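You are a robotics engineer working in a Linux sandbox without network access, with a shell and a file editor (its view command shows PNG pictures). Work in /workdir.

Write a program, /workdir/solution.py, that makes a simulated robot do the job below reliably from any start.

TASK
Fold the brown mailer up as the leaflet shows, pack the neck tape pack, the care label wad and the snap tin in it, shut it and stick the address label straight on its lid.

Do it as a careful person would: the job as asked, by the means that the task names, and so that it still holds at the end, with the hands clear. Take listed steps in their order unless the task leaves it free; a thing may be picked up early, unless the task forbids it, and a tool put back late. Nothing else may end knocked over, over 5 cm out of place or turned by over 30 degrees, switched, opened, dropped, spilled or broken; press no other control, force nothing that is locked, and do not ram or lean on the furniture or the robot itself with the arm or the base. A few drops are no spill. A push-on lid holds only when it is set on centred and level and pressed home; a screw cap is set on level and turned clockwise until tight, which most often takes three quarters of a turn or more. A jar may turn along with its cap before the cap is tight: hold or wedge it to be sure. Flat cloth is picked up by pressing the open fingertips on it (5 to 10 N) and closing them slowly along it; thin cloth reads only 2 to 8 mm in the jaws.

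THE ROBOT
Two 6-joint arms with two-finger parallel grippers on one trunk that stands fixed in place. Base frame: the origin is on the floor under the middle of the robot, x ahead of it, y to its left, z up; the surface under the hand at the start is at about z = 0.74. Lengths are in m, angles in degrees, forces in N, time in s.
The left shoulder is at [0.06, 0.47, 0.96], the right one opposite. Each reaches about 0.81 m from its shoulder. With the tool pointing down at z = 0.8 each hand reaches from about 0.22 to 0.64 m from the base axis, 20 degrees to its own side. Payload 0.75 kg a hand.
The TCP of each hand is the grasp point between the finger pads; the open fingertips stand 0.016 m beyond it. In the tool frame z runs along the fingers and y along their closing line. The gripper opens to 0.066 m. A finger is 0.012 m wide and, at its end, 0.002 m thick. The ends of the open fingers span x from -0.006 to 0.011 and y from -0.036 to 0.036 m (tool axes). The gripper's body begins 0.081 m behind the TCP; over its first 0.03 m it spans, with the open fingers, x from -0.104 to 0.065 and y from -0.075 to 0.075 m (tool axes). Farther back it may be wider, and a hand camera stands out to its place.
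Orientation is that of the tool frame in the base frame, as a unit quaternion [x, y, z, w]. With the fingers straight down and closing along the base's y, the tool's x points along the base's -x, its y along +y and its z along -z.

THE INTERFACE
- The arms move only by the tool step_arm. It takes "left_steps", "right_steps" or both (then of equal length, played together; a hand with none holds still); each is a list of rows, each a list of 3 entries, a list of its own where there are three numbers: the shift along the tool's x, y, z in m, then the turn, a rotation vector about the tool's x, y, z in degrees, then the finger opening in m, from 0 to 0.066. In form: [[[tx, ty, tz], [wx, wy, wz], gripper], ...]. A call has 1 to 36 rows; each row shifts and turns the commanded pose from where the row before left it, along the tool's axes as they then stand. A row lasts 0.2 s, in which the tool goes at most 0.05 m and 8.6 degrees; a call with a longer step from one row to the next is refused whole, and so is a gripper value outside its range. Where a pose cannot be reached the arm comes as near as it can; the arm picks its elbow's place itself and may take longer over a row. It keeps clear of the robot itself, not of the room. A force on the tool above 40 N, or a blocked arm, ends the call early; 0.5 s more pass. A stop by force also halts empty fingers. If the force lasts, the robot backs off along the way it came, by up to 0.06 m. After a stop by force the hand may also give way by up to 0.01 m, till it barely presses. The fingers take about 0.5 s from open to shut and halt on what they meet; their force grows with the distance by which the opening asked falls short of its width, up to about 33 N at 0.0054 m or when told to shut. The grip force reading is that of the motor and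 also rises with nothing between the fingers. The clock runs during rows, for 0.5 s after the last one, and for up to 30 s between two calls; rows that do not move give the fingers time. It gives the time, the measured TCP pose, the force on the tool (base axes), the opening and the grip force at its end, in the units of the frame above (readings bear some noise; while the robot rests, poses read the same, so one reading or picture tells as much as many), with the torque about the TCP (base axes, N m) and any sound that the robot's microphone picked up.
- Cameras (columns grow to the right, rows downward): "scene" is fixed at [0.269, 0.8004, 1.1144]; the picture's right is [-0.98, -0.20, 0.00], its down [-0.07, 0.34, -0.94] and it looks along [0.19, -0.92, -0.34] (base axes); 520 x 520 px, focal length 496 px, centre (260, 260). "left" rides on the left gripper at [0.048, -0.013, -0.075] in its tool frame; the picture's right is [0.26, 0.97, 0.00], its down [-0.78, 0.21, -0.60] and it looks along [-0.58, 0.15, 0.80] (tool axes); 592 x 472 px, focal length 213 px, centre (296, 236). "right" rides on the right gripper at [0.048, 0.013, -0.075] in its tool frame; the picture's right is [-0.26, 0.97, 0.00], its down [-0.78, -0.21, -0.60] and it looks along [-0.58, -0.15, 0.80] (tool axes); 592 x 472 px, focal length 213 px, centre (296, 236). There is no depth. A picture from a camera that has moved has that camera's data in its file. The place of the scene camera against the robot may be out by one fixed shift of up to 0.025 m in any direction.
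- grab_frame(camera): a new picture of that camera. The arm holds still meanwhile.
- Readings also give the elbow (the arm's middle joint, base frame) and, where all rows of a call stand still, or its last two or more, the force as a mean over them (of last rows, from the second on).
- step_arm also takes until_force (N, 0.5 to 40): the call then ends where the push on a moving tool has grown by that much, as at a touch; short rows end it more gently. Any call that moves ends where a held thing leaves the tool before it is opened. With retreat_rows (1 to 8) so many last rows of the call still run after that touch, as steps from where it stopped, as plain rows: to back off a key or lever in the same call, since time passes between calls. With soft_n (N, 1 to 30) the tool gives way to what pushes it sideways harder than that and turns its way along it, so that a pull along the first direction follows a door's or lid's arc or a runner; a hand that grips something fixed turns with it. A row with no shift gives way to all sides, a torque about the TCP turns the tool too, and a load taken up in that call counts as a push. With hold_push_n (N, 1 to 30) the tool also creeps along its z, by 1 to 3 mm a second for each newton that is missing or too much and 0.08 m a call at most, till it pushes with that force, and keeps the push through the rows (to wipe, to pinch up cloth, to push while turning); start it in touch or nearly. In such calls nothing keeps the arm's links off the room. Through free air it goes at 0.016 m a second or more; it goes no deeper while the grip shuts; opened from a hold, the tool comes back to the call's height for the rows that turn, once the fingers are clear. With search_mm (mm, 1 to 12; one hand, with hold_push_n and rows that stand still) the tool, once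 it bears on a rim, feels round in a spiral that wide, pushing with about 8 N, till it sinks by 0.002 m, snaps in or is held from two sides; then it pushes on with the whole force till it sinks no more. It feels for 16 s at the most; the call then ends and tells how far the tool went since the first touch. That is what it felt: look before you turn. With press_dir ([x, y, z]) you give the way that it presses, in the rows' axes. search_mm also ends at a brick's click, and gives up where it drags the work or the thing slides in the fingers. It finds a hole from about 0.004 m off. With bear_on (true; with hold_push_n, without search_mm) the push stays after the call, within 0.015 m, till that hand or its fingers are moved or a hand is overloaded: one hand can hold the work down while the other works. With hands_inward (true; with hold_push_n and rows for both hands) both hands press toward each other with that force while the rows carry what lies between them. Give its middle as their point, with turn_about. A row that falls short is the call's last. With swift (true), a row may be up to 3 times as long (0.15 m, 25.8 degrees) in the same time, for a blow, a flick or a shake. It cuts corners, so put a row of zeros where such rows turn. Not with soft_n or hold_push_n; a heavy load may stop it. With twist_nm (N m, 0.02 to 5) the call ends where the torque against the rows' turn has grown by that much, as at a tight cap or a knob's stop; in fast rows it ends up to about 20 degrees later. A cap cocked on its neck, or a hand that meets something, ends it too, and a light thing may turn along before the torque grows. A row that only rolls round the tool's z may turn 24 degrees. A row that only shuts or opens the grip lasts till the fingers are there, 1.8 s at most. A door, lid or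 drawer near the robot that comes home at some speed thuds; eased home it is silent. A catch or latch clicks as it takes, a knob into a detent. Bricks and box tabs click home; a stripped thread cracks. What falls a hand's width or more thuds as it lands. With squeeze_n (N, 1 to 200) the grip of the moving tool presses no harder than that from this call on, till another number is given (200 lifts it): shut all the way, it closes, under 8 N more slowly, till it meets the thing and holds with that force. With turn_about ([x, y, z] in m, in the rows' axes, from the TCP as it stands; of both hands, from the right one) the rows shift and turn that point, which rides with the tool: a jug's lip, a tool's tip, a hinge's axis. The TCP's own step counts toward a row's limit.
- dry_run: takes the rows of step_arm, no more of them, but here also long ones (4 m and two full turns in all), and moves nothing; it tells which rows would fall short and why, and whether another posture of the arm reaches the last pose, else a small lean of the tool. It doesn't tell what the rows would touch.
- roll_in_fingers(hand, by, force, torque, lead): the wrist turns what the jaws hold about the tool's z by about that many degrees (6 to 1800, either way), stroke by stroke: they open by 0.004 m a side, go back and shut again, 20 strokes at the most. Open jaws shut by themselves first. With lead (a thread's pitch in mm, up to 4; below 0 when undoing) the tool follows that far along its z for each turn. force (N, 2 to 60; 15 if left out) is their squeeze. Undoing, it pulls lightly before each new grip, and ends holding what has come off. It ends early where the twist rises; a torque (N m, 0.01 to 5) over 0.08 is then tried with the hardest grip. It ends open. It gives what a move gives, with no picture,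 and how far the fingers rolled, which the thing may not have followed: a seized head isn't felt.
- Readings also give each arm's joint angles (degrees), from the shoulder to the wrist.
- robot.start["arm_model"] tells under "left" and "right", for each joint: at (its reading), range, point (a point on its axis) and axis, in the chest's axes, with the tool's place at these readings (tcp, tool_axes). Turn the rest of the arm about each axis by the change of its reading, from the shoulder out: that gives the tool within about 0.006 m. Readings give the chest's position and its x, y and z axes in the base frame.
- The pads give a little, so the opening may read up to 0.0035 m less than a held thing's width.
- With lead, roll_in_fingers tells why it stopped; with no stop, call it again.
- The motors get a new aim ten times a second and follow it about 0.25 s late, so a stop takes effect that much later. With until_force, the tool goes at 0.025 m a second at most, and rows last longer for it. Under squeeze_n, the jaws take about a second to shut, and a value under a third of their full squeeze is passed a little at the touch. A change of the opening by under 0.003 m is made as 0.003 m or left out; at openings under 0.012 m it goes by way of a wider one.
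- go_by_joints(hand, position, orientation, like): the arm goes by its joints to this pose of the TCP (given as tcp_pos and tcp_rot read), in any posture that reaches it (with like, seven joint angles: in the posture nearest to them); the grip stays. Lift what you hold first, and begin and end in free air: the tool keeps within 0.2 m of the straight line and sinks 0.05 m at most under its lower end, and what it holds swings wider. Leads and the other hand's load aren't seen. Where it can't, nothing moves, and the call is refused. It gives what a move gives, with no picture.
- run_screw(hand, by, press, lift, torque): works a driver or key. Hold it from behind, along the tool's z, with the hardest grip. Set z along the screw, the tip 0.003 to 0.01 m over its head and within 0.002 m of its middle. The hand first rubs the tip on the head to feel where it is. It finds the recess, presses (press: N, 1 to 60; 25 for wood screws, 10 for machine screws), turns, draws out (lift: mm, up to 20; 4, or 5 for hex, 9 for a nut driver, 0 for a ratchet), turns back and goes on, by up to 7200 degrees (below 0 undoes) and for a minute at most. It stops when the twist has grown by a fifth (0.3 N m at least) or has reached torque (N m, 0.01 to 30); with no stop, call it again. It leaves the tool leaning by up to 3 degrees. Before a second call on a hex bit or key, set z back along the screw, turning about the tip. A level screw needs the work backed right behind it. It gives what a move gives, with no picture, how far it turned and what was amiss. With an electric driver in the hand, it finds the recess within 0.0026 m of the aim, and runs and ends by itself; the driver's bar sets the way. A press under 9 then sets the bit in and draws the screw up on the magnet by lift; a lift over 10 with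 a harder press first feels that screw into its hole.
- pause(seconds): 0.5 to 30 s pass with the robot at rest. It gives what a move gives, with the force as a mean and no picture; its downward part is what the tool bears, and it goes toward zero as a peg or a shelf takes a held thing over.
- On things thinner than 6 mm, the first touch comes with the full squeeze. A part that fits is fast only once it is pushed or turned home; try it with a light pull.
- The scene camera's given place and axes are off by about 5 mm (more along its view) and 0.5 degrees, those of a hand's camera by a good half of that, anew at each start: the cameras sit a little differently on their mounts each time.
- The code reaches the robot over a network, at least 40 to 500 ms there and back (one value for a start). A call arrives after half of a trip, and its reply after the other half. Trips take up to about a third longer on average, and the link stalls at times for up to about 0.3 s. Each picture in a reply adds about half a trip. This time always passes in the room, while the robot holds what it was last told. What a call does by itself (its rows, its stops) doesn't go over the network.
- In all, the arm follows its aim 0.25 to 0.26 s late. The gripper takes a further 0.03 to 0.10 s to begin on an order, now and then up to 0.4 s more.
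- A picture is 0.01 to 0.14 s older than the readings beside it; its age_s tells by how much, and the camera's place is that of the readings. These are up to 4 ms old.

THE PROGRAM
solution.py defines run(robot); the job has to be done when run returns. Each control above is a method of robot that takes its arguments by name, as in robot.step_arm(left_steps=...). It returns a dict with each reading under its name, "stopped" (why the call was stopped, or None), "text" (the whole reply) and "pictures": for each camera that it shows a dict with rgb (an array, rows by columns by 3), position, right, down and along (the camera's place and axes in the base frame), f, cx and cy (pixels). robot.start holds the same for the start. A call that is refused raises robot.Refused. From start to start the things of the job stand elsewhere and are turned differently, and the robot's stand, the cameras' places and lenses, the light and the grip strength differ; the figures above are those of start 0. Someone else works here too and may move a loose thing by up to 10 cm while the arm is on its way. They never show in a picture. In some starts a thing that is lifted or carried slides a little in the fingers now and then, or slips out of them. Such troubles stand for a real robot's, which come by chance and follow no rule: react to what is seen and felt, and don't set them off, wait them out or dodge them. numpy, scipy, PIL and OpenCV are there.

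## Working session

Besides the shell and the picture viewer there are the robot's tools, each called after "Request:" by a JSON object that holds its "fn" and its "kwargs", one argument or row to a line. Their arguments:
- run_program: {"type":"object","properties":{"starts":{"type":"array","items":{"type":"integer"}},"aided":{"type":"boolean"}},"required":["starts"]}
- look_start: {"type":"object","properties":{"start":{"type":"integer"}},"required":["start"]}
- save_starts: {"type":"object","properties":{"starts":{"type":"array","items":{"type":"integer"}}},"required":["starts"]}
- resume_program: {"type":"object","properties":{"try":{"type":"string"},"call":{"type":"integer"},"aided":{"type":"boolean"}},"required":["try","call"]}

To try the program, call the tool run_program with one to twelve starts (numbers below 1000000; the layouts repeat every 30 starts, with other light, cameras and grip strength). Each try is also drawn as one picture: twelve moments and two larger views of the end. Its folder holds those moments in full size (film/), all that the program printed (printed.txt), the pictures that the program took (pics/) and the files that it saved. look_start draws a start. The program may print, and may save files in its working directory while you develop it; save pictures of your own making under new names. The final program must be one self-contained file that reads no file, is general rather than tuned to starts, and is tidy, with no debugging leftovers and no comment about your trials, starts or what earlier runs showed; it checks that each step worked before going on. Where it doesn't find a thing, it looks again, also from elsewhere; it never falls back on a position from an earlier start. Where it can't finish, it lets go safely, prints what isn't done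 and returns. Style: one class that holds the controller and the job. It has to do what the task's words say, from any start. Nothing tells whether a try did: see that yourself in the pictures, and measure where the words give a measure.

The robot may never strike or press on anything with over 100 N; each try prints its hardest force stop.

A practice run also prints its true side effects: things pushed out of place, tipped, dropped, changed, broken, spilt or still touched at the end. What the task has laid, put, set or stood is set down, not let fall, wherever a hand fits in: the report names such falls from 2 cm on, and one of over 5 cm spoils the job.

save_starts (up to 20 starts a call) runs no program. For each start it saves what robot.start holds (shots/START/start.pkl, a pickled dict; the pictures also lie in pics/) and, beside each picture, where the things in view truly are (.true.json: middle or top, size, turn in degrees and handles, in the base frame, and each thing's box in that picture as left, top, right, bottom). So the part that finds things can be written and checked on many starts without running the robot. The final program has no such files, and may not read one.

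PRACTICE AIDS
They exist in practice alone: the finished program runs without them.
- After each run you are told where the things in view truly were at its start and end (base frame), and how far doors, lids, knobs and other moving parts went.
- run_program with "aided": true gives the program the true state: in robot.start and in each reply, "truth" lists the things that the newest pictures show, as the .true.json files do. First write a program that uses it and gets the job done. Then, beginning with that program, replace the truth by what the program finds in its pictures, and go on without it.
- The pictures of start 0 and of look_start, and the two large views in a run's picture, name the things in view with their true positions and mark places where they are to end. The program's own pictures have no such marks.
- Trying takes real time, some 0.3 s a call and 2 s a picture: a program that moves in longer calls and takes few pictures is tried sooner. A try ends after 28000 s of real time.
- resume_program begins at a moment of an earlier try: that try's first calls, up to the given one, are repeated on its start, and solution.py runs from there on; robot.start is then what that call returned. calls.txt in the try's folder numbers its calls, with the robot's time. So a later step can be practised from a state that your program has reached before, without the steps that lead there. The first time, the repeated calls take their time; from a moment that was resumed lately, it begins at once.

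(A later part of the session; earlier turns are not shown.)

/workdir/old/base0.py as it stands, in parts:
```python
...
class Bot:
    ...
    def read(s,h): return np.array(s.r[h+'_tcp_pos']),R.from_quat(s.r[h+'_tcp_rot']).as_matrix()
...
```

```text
truly, at the start (base frame, m): brown mailer middle [0.356, 0.131, 0.741], turned -63.0 degrees; neck tape pack middle [0.504, 0.395, 0.756], turned -164.0 degrees; brown mailer inside top [0.359, 0.133, 0.743], turned -63.0 degrees; care label wad middle [0.46, 0.525, 0.757], turned -157.0 degrees; snap tin middle [0.477, 0.461, 0.757], turned -161.0 degrees; address label middle [0.349, -0.234, 0.816], turned -76.0 degrees; brown mailer front wall middle [0.277, 0.092, 0.741], turned to 0.0 degrees (shut 90.0, open 0.0); brown mailer right front ear middle [0.33, -0.01, 0.741], turned to -0.0 degrees (shut 90.0, open 0.0); brown mailer right outer wall middle [0.412, 0.02, 0.741], turned to -0.0 degrees (shut 90.0, open 0.0); brown mailer left front ear middle [0.227, 0.196, 0.741], turned to -0.0 degrees (shut 90.0, open 0.0); brown mailer right wall top middle [0.427, -0.012, 0.741], turned to 0.0 degrees (shut 90.0, open 0.0); brown mailer left outer wall middle [0.3, 0.243, 0.741], turned to -0.0 degrees (shut 90.0, open 0.0); brown mailer right inner wall middle [0.442, -0.042, 0.741], turned to 0.0 degrees (shut 90.0, open 0.0); brown mailer back wall middle [0.435, 0.171, 0.741], turned to -0.0 degrees (shut 90.0, open 0.0); brown mailer right back ear middle [0.485, 0.067, 0.741], turned to 0.0 degrees (shut 90.0, open 0.0); brown mailer left wall top middle [0.284, 0.275, 0.741], turned to 0.0 degrees (shut 90.0, open 0.0)
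truly, at the end (base frame, m): address label middle [0.342, 0.048, 0.804], turned -87.0 degrees; brown mailer right wall top middle [0.35, -0.043, 0.804], turned to 90.8 degrees (shut 90.0, open 0.0); brown mailer left wall top middle [0.335, 0.137, 0.805], turned to 86.8 degrees (shut 90.0, open 0.0); label feeder middle [0.408, -0.219, 0.777], turned -76.0 degrees; brown mailer right outer wall middle [0.35, -0.046, 0.773], turned to 89.6 degrees (shut 90.0, open 0.0); brown mailer left outer wall middle [0.335, 0.14, 0.773], turned to 89.6 degrees (shut 90.0, open 0.0); brown mailer right lid wing middle [0.35, -0.033, 0.779], turned to 94.2 degrees (shut 90.0, open 0.0); brown mailer right inner wall middle [0.35, -0.039, 0.773], turned to 88.5 degrees (shut 90.0, open 0.0); brown mailer left inner wall middle [0.336, 0.133, 0.774], turned to 92.6 degrees (shut 90.0, open 0.0); brown mailer left lid wing middle [0.337, 0.127, 0.779], turned to 94.0 degrees (shut 90.0, open 0.0); brown mailer lid middle [0.343, 0.047, 0.802], turned to 91.5 degrees (shut 90.0, open 0.0); brown mailer front wall middle [0.286, 0.043, 0.773], turned to 89.4 degrees (shut 90.0, open 0.0); brown mailer tuck flap middle [0.289, 0.043, 0.772], turned to 88.1 degrees (shut 90.0, open 0.0); brown mailer back wall middle [0.399, 0.052, 0.773], turned to 90.9 degrees (shut 90.0, open 0.0); trim board middle [0.482, 0.459, 0.744], turned -161.0 degrees; pressing cloth middle [0.471, -0.408, 0.762], its own corners [[0.421, -0.491, 0.75], [0.525, -0.483, 0.748], [0.528, -0.334, 0.767], [0.392, -0.345, 0.796]], 35% lying open
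truly, parts that move: brown mailer front wall turns from 90 (shut) to 0 (open) degrees: 0 at the start, 0 to 160.4 on the way, 89.4 at the end; brown mailer right front ear turns from 90 (shut) to 0 (open) degrees: -0 at the start, -69.2 to 142.8 on the way, 89.5 at the end; brown mailer right outer wall turns from 90 (shut) to 0 (open) degrees: -0 at the start, -0.4 to 90.4 on the way, 89.6 at the end; brown mailer left front ear turns from 90 (shut) to 0 (open) degrees: -0 at the start, -34.8 to 141.2 on the way, 89.5 at the end; brown mailer right wall top turns from 90 (shut) to 0 (open) degrees: 0 at the start, -0.6 to 98.2 on the way, 90.8 at the end; brown mailer left outer wall turns from 90 (shut) to 0 (open) degrees: -0 at the start, -1.1 to 90.4 on the way, 89.6 at the end; brown mailer right inner wall turns from 90 (shut) to 0 (open) degrees: 0 at the start, -0.1 to 110.4 on the way, 88.5 at the end; brown mailer back wall turns from 90 (shut) to 0 (open) degrees: -0 at the start, -0 to 163.2 on the way, 90.9 at the end
The mailer is folded, packed, shut and labelled.

start 227: the program ran to its end; ended at 1454 s after 679 calls; force stops 0; side effects: none; picture: runs/136_start227/film.png
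truly, at the start (base frame, m): brown mailer middle [0.351, 0.128, 0.741], turned -71.0 degrees; neck tape pack middle [0.351, 0.501, 0.756], turned 11.0 degrees; brown mailer inside top [0.355, 0.13, 0.743], turned -71.0 degrees; care label wad middle [0.383, 0.367, 0.757], turned 18.0 degrees; snap tin middle [0.371, 0.433, 0.757], turned 14.0 degrees; address label middle [0.364, -0.214, 0.816], turned -67.0 degrees; brown mailer right outer wall middle [0.392, 0.01, 0.741], turned to -0.0 degrees (shut 90.0, open 0.0); brown mailer right wall top middle [0.404, -0.023, 0.741], turned to 0.0 degrees (shut 90.0, open 0.0); brown mailer right front ear middle [0.307, -0.009, 0.741], turned to -0.0 degrees (shut 90.0, open 0.0); brown mailer right inner wall middle [0.415, -0.055, 0.741], turned to 0.0 degrees (shut 90.0, open 0.0); trim board middle [0.367, 0.435, 0.744], turned 14.0 degrees; brown mailer right back ear middle [0.471, 0.048, 0.741], turned to 0.0 degrees (shut 90.0, open 0.0); brown mailer front wall middle [0.268, 0.099, 0.741], turned to 0.0 degrees (shut 90.0, open 0.0); label feeder middle [0.42, -0.191, 0.777], turned -67.0 degrees; brown mailer left inner wall middle [0.287, 0.311, 0.741], turned to 0.0 degrees (shut 90.0, open 0.0); brown mailer back wall middle [0.434, 0.157, 0.741], turned to -0.0 degrees (shut 90.0, open 0.0)
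truly, at the end (base frame, m): address label middle [0.36, 0.058, 0.804], turned -90.0 degrees; brown mailer right wall top middle [0.364, -0.028, 0.804], turned to 93.9 degrees (shut 90.0, open 0.0); brown mailer left wall top middle [0.358, 0.152, 0.805], turned to 87.2 degrees (shut 90.0, open 0.0); label feeder middle [0.419, -0.19, 0.777], turned -68.0 degrees; brown mailer right outer wall middle [0.364, -0.031, 0.773], turned to 89.6 degrees (shut 90.0, open 0.0); brown mailer left outer wall middle [0.358, 0.156, 0.773], turned to 89.6 degrees (shut 90.0, open 0.0); brown mailer right lid wing middle [0.364, -0.017, 0.779], turned to 96.0 degrees (shut 90.0, open 0.0); brown mailer right inner wall middle [0.364, -0.024, 0.773], turned to 85.4 degrees (shut 90.0, open 0.0); brown mailer left inner wall middle [0.358, 0.149, 0.774], turned to 92.1 degrees (shut 90.0, open 0.0); brown mailer left lid wing middle [0.359, 0.142, 0.779], turned to 96.3 degrees (shut 90.0, open 0.0); brown mailer lid middle [0.361, 0.062, 0.802], turned to 91.4 degrees (shut 90.0, open 0.0); trim board middle [0.367, 0.435, 0.744], turned 14.0 degrees; brown mailer front wall middle [0.304, 0.06, 0.773], turned to 89.4 degrees (shut 90.0, open 0.0); brown mailer tuck flap middle [0.307, 0.06, 0.772], turned to 88.1 degrees (shut 90.0, open 0.0); brown mailer back wall middle [0.417, 0.064, 0.773], turned to 91.0 degrees (shut 90.0, open 0.0); pressing cloth middle [0.47, -0.409, 0.762], its own corners [[0.421, -0.491, 0.75], [0.524, -0.483, 0.748], [0.528, -0.334, 0.767], [0.391, -0.345, 0.796]], 35% lying open
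truly, parts that move: brown mailer right outer wall turns from 90 (shut) to 0 (open) degrees: -0 at the start, -1.1 to 90.3 on the way, 89.6 at the end; brown mailer right wall top turns from 90 (shut) to 0 (open) degrees: 0 at the start, -0.1 to 98.3 on the way, 93.9 at the end; brown mailer right front ear turns from 90 (shut) to 0 (open) degrees: -0 at the start, -63.9 to 139.8 on the way, 89.5 at the end; brown mailer right inner wall turns from 90 (shut) to 0 (open) degrees: 0 at the start, 0 to 114.1 on the way, 85.4 at the end; brown mailer right back ear turns from 90 (shut) to 0 (open) degrees: 0 at the start, -45.2 to 144.8 on the way, 89.5 at the end; brown mailer front wall turns from 90 (shut) to 0 (open) degrees: 0 at the start, 0 to 158.6 on the way, 89.4 at the end; brown mailer left inner wall turns from 90 (shut) to 0 (open) degrees: 0 at the start, -0.1 to 116.2 on the way, 92.1 at the end; brown mailer back wall turns from 90 (shut) to 0 (open) degrees: -0 at the start, -0 to 163 on the way, 91 at the end
The mailer is folded, packed, shut and labelled.

start 230: the program ran to its end; ended at 1312 s after 640 calls; force stops 0; side effects: none; picture: runs/136_start230/film.png
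truly, at the start (base frame, m): brown mailer middle [0.303, 0.127, 0.741], turned -93.0 degrees; neck tape pack middle [0.301, 0.515, 0.756], turned 39.0 degrees; brown mailer inside top [0.307, 0.127, 0.743], turned -93.0 degrees; care label wad middle [0.393, 0.412, 0.757], turned 46.0 degrees; snap tin middle [0.351, 0.465, 0.757], turned 42.0 degrees; address label middle [0.343, -0.225, 0.816], turned -80.0 degrees; brown mailer right outer wall middle [0.296, 0.002, 0.741], turned to -0.0 degrees (shut 90.0, open 0.0); brown mailer right front ear middle [0.21, 0.017, 0.741], turned to -0.0 degrees (shut 90.0, open 0.0); brown mailer right wall top middle [0.294, -0.033, 0.741], turned to 0.0 degrees (shut 90.0, open 0.0); brown mailer right back ear middle [0.383, 0.007, 0.741], turned to 0.0 degrees (shut 90.0, open 0.0); brown mailer front wall middle [0.215, 0.132, 0.741], turned to 0.0 degrees (shut 90.0, open 0.0); brown mailer right inner wall middle [0.292, -0.067, 0.741], turned to 0.0 degrees (shut 90.0, open 0.0); brown mailer back wall middle [0.391, 0.122, 0.741], turned to -0.0 degrees (shut 90.0, open 0.0); trim board middle [0.346, 0.464, 0.744], turned 42.0 degrees; brown mailer right lid wing middle [0.471, 0.012, 0.741], turned to 0.0 degrees (shut 90.0, open 0.0); brown mailer left outer wall middle [0.31, 0.252, 0.741], turned to -0.0 degrees (shut 90.0, open 0.0)
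truly, at the end (base frame, m): address label middle [0.383, 0.072, 0.804], turned -80.0 degrees; brown mailer left wall top middle [0.366, 0.162, 0.805], turned to 87.9 degrees (shut 90.0, open 0.0); brown mailer right wall top middle [0.397, -0.015, 0.804], turned to 94.0 degrees (shut 90.0, open 0.0); label feeder middle [0.402, -0.214, 0.777], turned -81.0 degrees; brown mailer left outer wall middle [0.365, 0.166, 0.773], turned to 89.6 degrees (shut 90.0, open 0.0); brown mailer left inner wall middle [0.366, 0.159, 0.774], turned to 91.4 degrees (shut 90.0, open 0.0); brown mailer left lid wing middle [0.368, 0.152, 0.779], turned to 95.8 degrees (shut 90.0, open 0.0); brown mailer right outer wall middle [0.397, -0.019, 0.773], turned to 89.6 degrees (shut 90.0, open 0.0); brown mailer right lid wing middle [0.396, -0.005, 0.779], turned to 95.1 degrees (shut 90.0, open 0.0); brown mailer right inner wall middle [0.396, -0.012, 0.773], turned to 85.3 degrees (shut 90.0, open 0.0); brown mailer lid middle [0.382, 0.074, 0.802], turned to 91.4 degrees (shut 90.0, open 0.0); brown mailer front wall middle [0.325, 0.064, 0.773], turned to 89.4 degrees (shut 90.0, open 0.0); brown mailer tuck flap middle [0.328, 0.064, 0.772], turned to 88.2 degrees (shut 90.0, open 0.0); brown mailer back wall middle [0.436, 0.083, 0.773], turned to 91.0 degrees (shut 90.0, open 0.0); trim board middle [0.346, 0.464, 0.744], turned 42.0 degrees; pressing cloth middle [0.47, -0.409, 0.762], its own corners [[0.421, -0.491, 0.75], [0.524, -0.483, 0.748], [0.528, -0.334, 0.767], [0.391, -0.345, 0.796]], 35% lying open
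truly, parts that move: brown mailer right outer wall turns from 90 (shut) to 0 (open) degrees: -0 at the start, -1.7 to 90.3 on the way, 89.6 at the end; brown mailer right front ear turns from 90 (shut) to 0 (open) degrees: -0 at the start, -45.8 to 141.6 on the way, 89.5 at the end; brown mailer right wall top turns from 90 (shut) to 0 (open) degrees: 0 at the start, -0.8 to 98.2 on the way, 94 at the end; brown mailer right back ear turns from 90 (shut) to 0 (open) degrees: 0 at the start, -45.2 to 145.4 on the way, 89.5 at the end; brown mailer front wall turns from 90 (shut) to 0 (open) degrees: 0 at the start, 0 to 152.7 on the way, 89.4 at the end; brown mailer right inner wall turns from 90 (shut) to 0 (open) degrees: 0 at the start, 0 to 114.6 on the way, 85.3 at the end; brown mailer back wall turns from 90 (shut) to 0 (open) degrees: -0 at the start, -0 to 163.2 on the way, 91 at the end; brown mailer right lid wing turns from 90 (shut) to 0 (open) degrees: 0 at the start, 0 to 159.5 on the way, 95.1 at the end
The mailer is folded, packed, shut and labelled.

start 233: the program ran to its end; ended at 1349 s after 676 calls; force stops 1, the hardest at 41 N; side effects: none; picture: runs/136_start233/film.png
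truly, at the start (base frame, m): brown mailer middle [0.325, 0.083, 0.741], turned -114.0 degrees; neck tape pack middle [0.434, 0.36, 0.756], turned 84.0 degrees; brown mailer inside top [0.329, 0.081, 0.743], turned -114.0 degrees; care label wad middle [0.572, 0.353, 0.757], turned 91.0 degrees; snap tin middle [0.505, 0.36, 0.757], turned 87.0 degrees; address label middle [0.391, -0.17, 0.816], turned -108.0 degrees; brown mailer right outer wall middle [0.275, -0.032, 0.741], turned to -0.0 degrees (shut 90.0, open 0.0); brown mailer right wall top middle [0.261, -0.064, 0.741], turned to 0.0 degrees (shut 90.0, open 0.0); brown mailer right back ear middle [0.358, -0.057, 0.741], turned to 0.0 degrees (shut 90.0, open 0.0); brown mailer right inner wall middle [0.247, -0.095, 0.741], turned to 0.0 degrees (shut 90.0, open 0.0); brown mailer right front ear middle [0.2, 0.012, 0.741], turned to -0.0 degrees (shut 90.0, open 0.0); brown mailer left inner wall middle [0.403, 0.261, 0.741], turned to 0.0 degrees (shut 90.0, open 0.0); brown mailer back wall middle [0.406, 0.047, 0.741], turned to -0.0 degrees (shut 90.0, open 0.0); trim board middle [0.502, 0.356, 0.744], turned 87.0 degrees; brown mailer front wall middle [0.245, 0.118, 0.741], turned to 0.0 degrees (shut 90.0, open 0.0); brown mailer left wall top middle [0.389, 0.229, 0.741], turned to 0.0 degrees (shut 90.0, open 0.0)
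truly, at the end (base frame, m): address label middle [0.304, 0.092, 0.804], turned -88.0 degrees; brown mailer right wall top middle [0.316, -0.006, 0.804], turned to 91.6 degrees (shut 90.0, open 0.0); brown mailer left wall top middle [0.301, 0.174, 0.805], turned to 87.9 degrees (shut 90.0, open 0.0); brown mailer right outer wall middle [0.317, -0.009, 0.773], turned to 89.6 degrees (shut 90.0, open 0.0); brown mailer left outer wall middle [0.3, 0.177, 0.773], turned to 89.6 degrees (shut 90.0, open 0.0); brown mailer right lid wing middle [0.317, 0.004, 0.779], turned to 94.7 degrees (shut 90.0, open 0.0); brown mailer right inner wall middle [0.316, -0.002, 0.773], turned to 87.7 degrees (shut 90.0, open 0.0); brown mailer left inner wall middle [0.301, 0.17, 0.774], turned to 91.5 degrees (shut 90.0, open 0.0); brown mailer left lid wing middle [0.303, 0.163, 0.779], turned to 95.7 degrees (shut 90.0, open 0.0); label feeder middle [0.449, -0.188, 0.777], turned -108.0 degrees; brown mailer lid middle [0.309, 0.084, 0.802], turned to 91.5 degrees (shut 90.0, open 0.0); brown mailer front wall middle [0.252, 0.079, 0.773], turned to 89.4 degrees (shut 90.0, open 0.0); brown mailer tuck flap middle [0.255, 0.079, 0.772], turned to 88.1 degrees (shut 90.0, open 0.0); brown mailer back wall middle [0.364, 0.089, 0.773], turned to 90.9 degrees (shut 90.0, open 0.0); trim board middle [0.502, 0.357, 0.744], turned 87.0 degrees; pressing cloth middle [0.47, -0.409, 0.762], its own corners [[0.421, -0.491, 0.75], [0.524, -0.483, 0.748], [0.528, -0.334, 0.767], [0.391, -0.345, 0.796]], 35% lying open
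truly, parts that move: brown mailer right outer wall turns from 90 (shut) to 0 (open) degrees: -0 at the start, -1.1 to 90.4 on the way, 89.6 at the end; brown mailer right wall top turns from 90 (shut) to 0 (open) degrees: 0 at the start, -1.2 to 98.1 on the way, 91.6 at the end; brown mailer right back ear turns from 90 (shut) to 0 (open) degrees: 0 at the start, -43.6 to 146 on the way, 89.5 at the end; brown mailer right inner wall turns from 90 (shut) to 0 (open) degrees: 0 at the start, -0.7 to 111 on the way, 87.7 at the end; brown mailer right front ear turns from 90 (shut) to 0 (open) degrees: -0 at the start, -32.6 to 144.2 on the way, 89.5 at the end; brown mailer left inner wall turns from 90 (shut) to 0 (open) degrees: 0 at the start, -0.2 to 109 on the way, 91.5 at the end; brown mailer back wall turns from 90 (shut) to 0 (open) degrees: -0 at the start, -0 to 161.8 on the way, 90.9 at the end; brown mailer front wall turns from 90 (shut) to 0 (open) degrees: 0 at the start, 0 to 150.1 on the way, 89.4 at the end
The mailer is folded, packed, shut and labelled.
```

```bash
cd /workdir && cmp solution.py final_136.py && echo same && python -c "import ast;ast.parse(open('solution.py').read());print('ok')" && wc -l solution.py && grep -nE "open\(|pickle|truth|#D|imwrite|\.save\(" solution.py | head; grep -nE "^class |^def " solution.py; ls -d runs/136_*; ls runs/136_start233 runs/136_start222
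```

```text
same
ok
2084 solution.py
66:def rot(vector):
71:def rotvec(matrix):
75:def rx(angle):
79:def ry(angle):
83:def rz(angle):
87:def unit(vector):
92:def wrap(angle, period=360.0):
96:def facing(heading, lean=0.0, roll=0.0):
101:def pointing(along, camera):
108:def pose(point, turn, gap=0.0, push=(0, 0, 0), finger=0):
113:def moved(aim, turn, shift):
117:def pushing(aim, *force):
121:def shifted(aim, shift):
125:def drawn_back(aim, distance):
129:def thinned(points, cell=0.012, top=PLINTH[1] + 0.03):
135:def spread_out(points, places):
140:def sin(angle):
144:def cos(angle):
148:def mailer_panels():
181:def block(xs, ys, behind, step=15):
187:def finger_edges():
212:class Setback(Exception):
216:class MailerJob:
2083:def run(robot):
runs/136_start211
runs/136_start213
runs/136_start216
runs/136_start219
runs/136_start220
runs/136_start221
runs/136_start222
runs/136_start224
runs/136_start225
runs/136_start227
runs/136_start230
runs/136_start233
runs/136_start222:
calls.txt
film
film.png
pics
printed.txt
solution.py

runs/136_start233:
calls.txt
film
film.png
pics
printed.txt
solution.py
```

View /workdir/runs/136_start233/film.png

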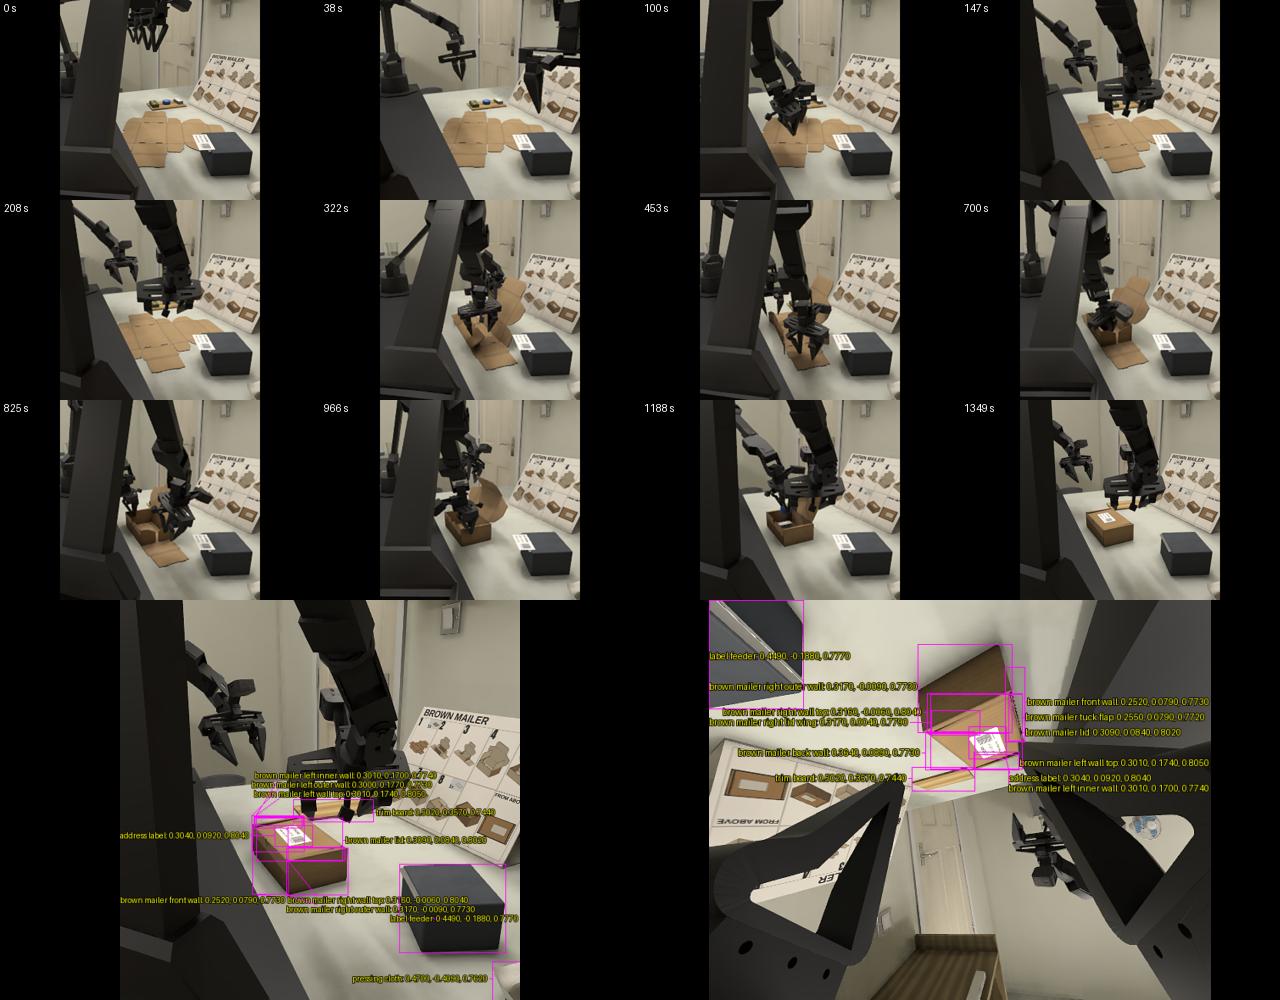

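```bash
cd /workdir && cmp solution.py runs/136_start233/solution.py && echo identical; for s in 222 233; do echo "== $s"; cat runs/136_start$s/printed.txt | tail -15; grep -niE "stop|force" runs/136_start$s/calls.txt | head -8; done; for d in runs/136_start*; do echo "-- $d"; cat $d/printed.txt | tail -6; done
```

```text
identical
== 222
The mailer is folded, packed, shut and labelled.
== 233
The mailer is folded, packed, shut and labelled.
-- runs/136_start211
The mailer is folded, packed, shut and labelled.
-- runs/136_start213
The mailer is folded, packed, shut and labelled.
-- runs/136_start216
The mailer is folded, packed, shut and labelled.
-- runs/136_start219
The mailer is folded, packed, shut and labelled.
-- runs/136_start220
The mailer is folded, packed, shut and labelled.
-- runs/136_start221
The mailer is folded, packed, shut and labelled.
-- runs/136_start222
The mailer is folded, packed, shut and labelled.
-- runs/136_start224
The mailer is folded, packed, shut and labelled.
-- runs/136_start225
The mailer is folded, packed, shut and labelled.
-- runs/136_start227
The mailer is folded, packed, shut and labelled.
-- runs/136_start230
The mailer is folded, packed, shut and labelled.
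-- runs/136_start233
The mailer is folded, packed, shut and labelled.
```

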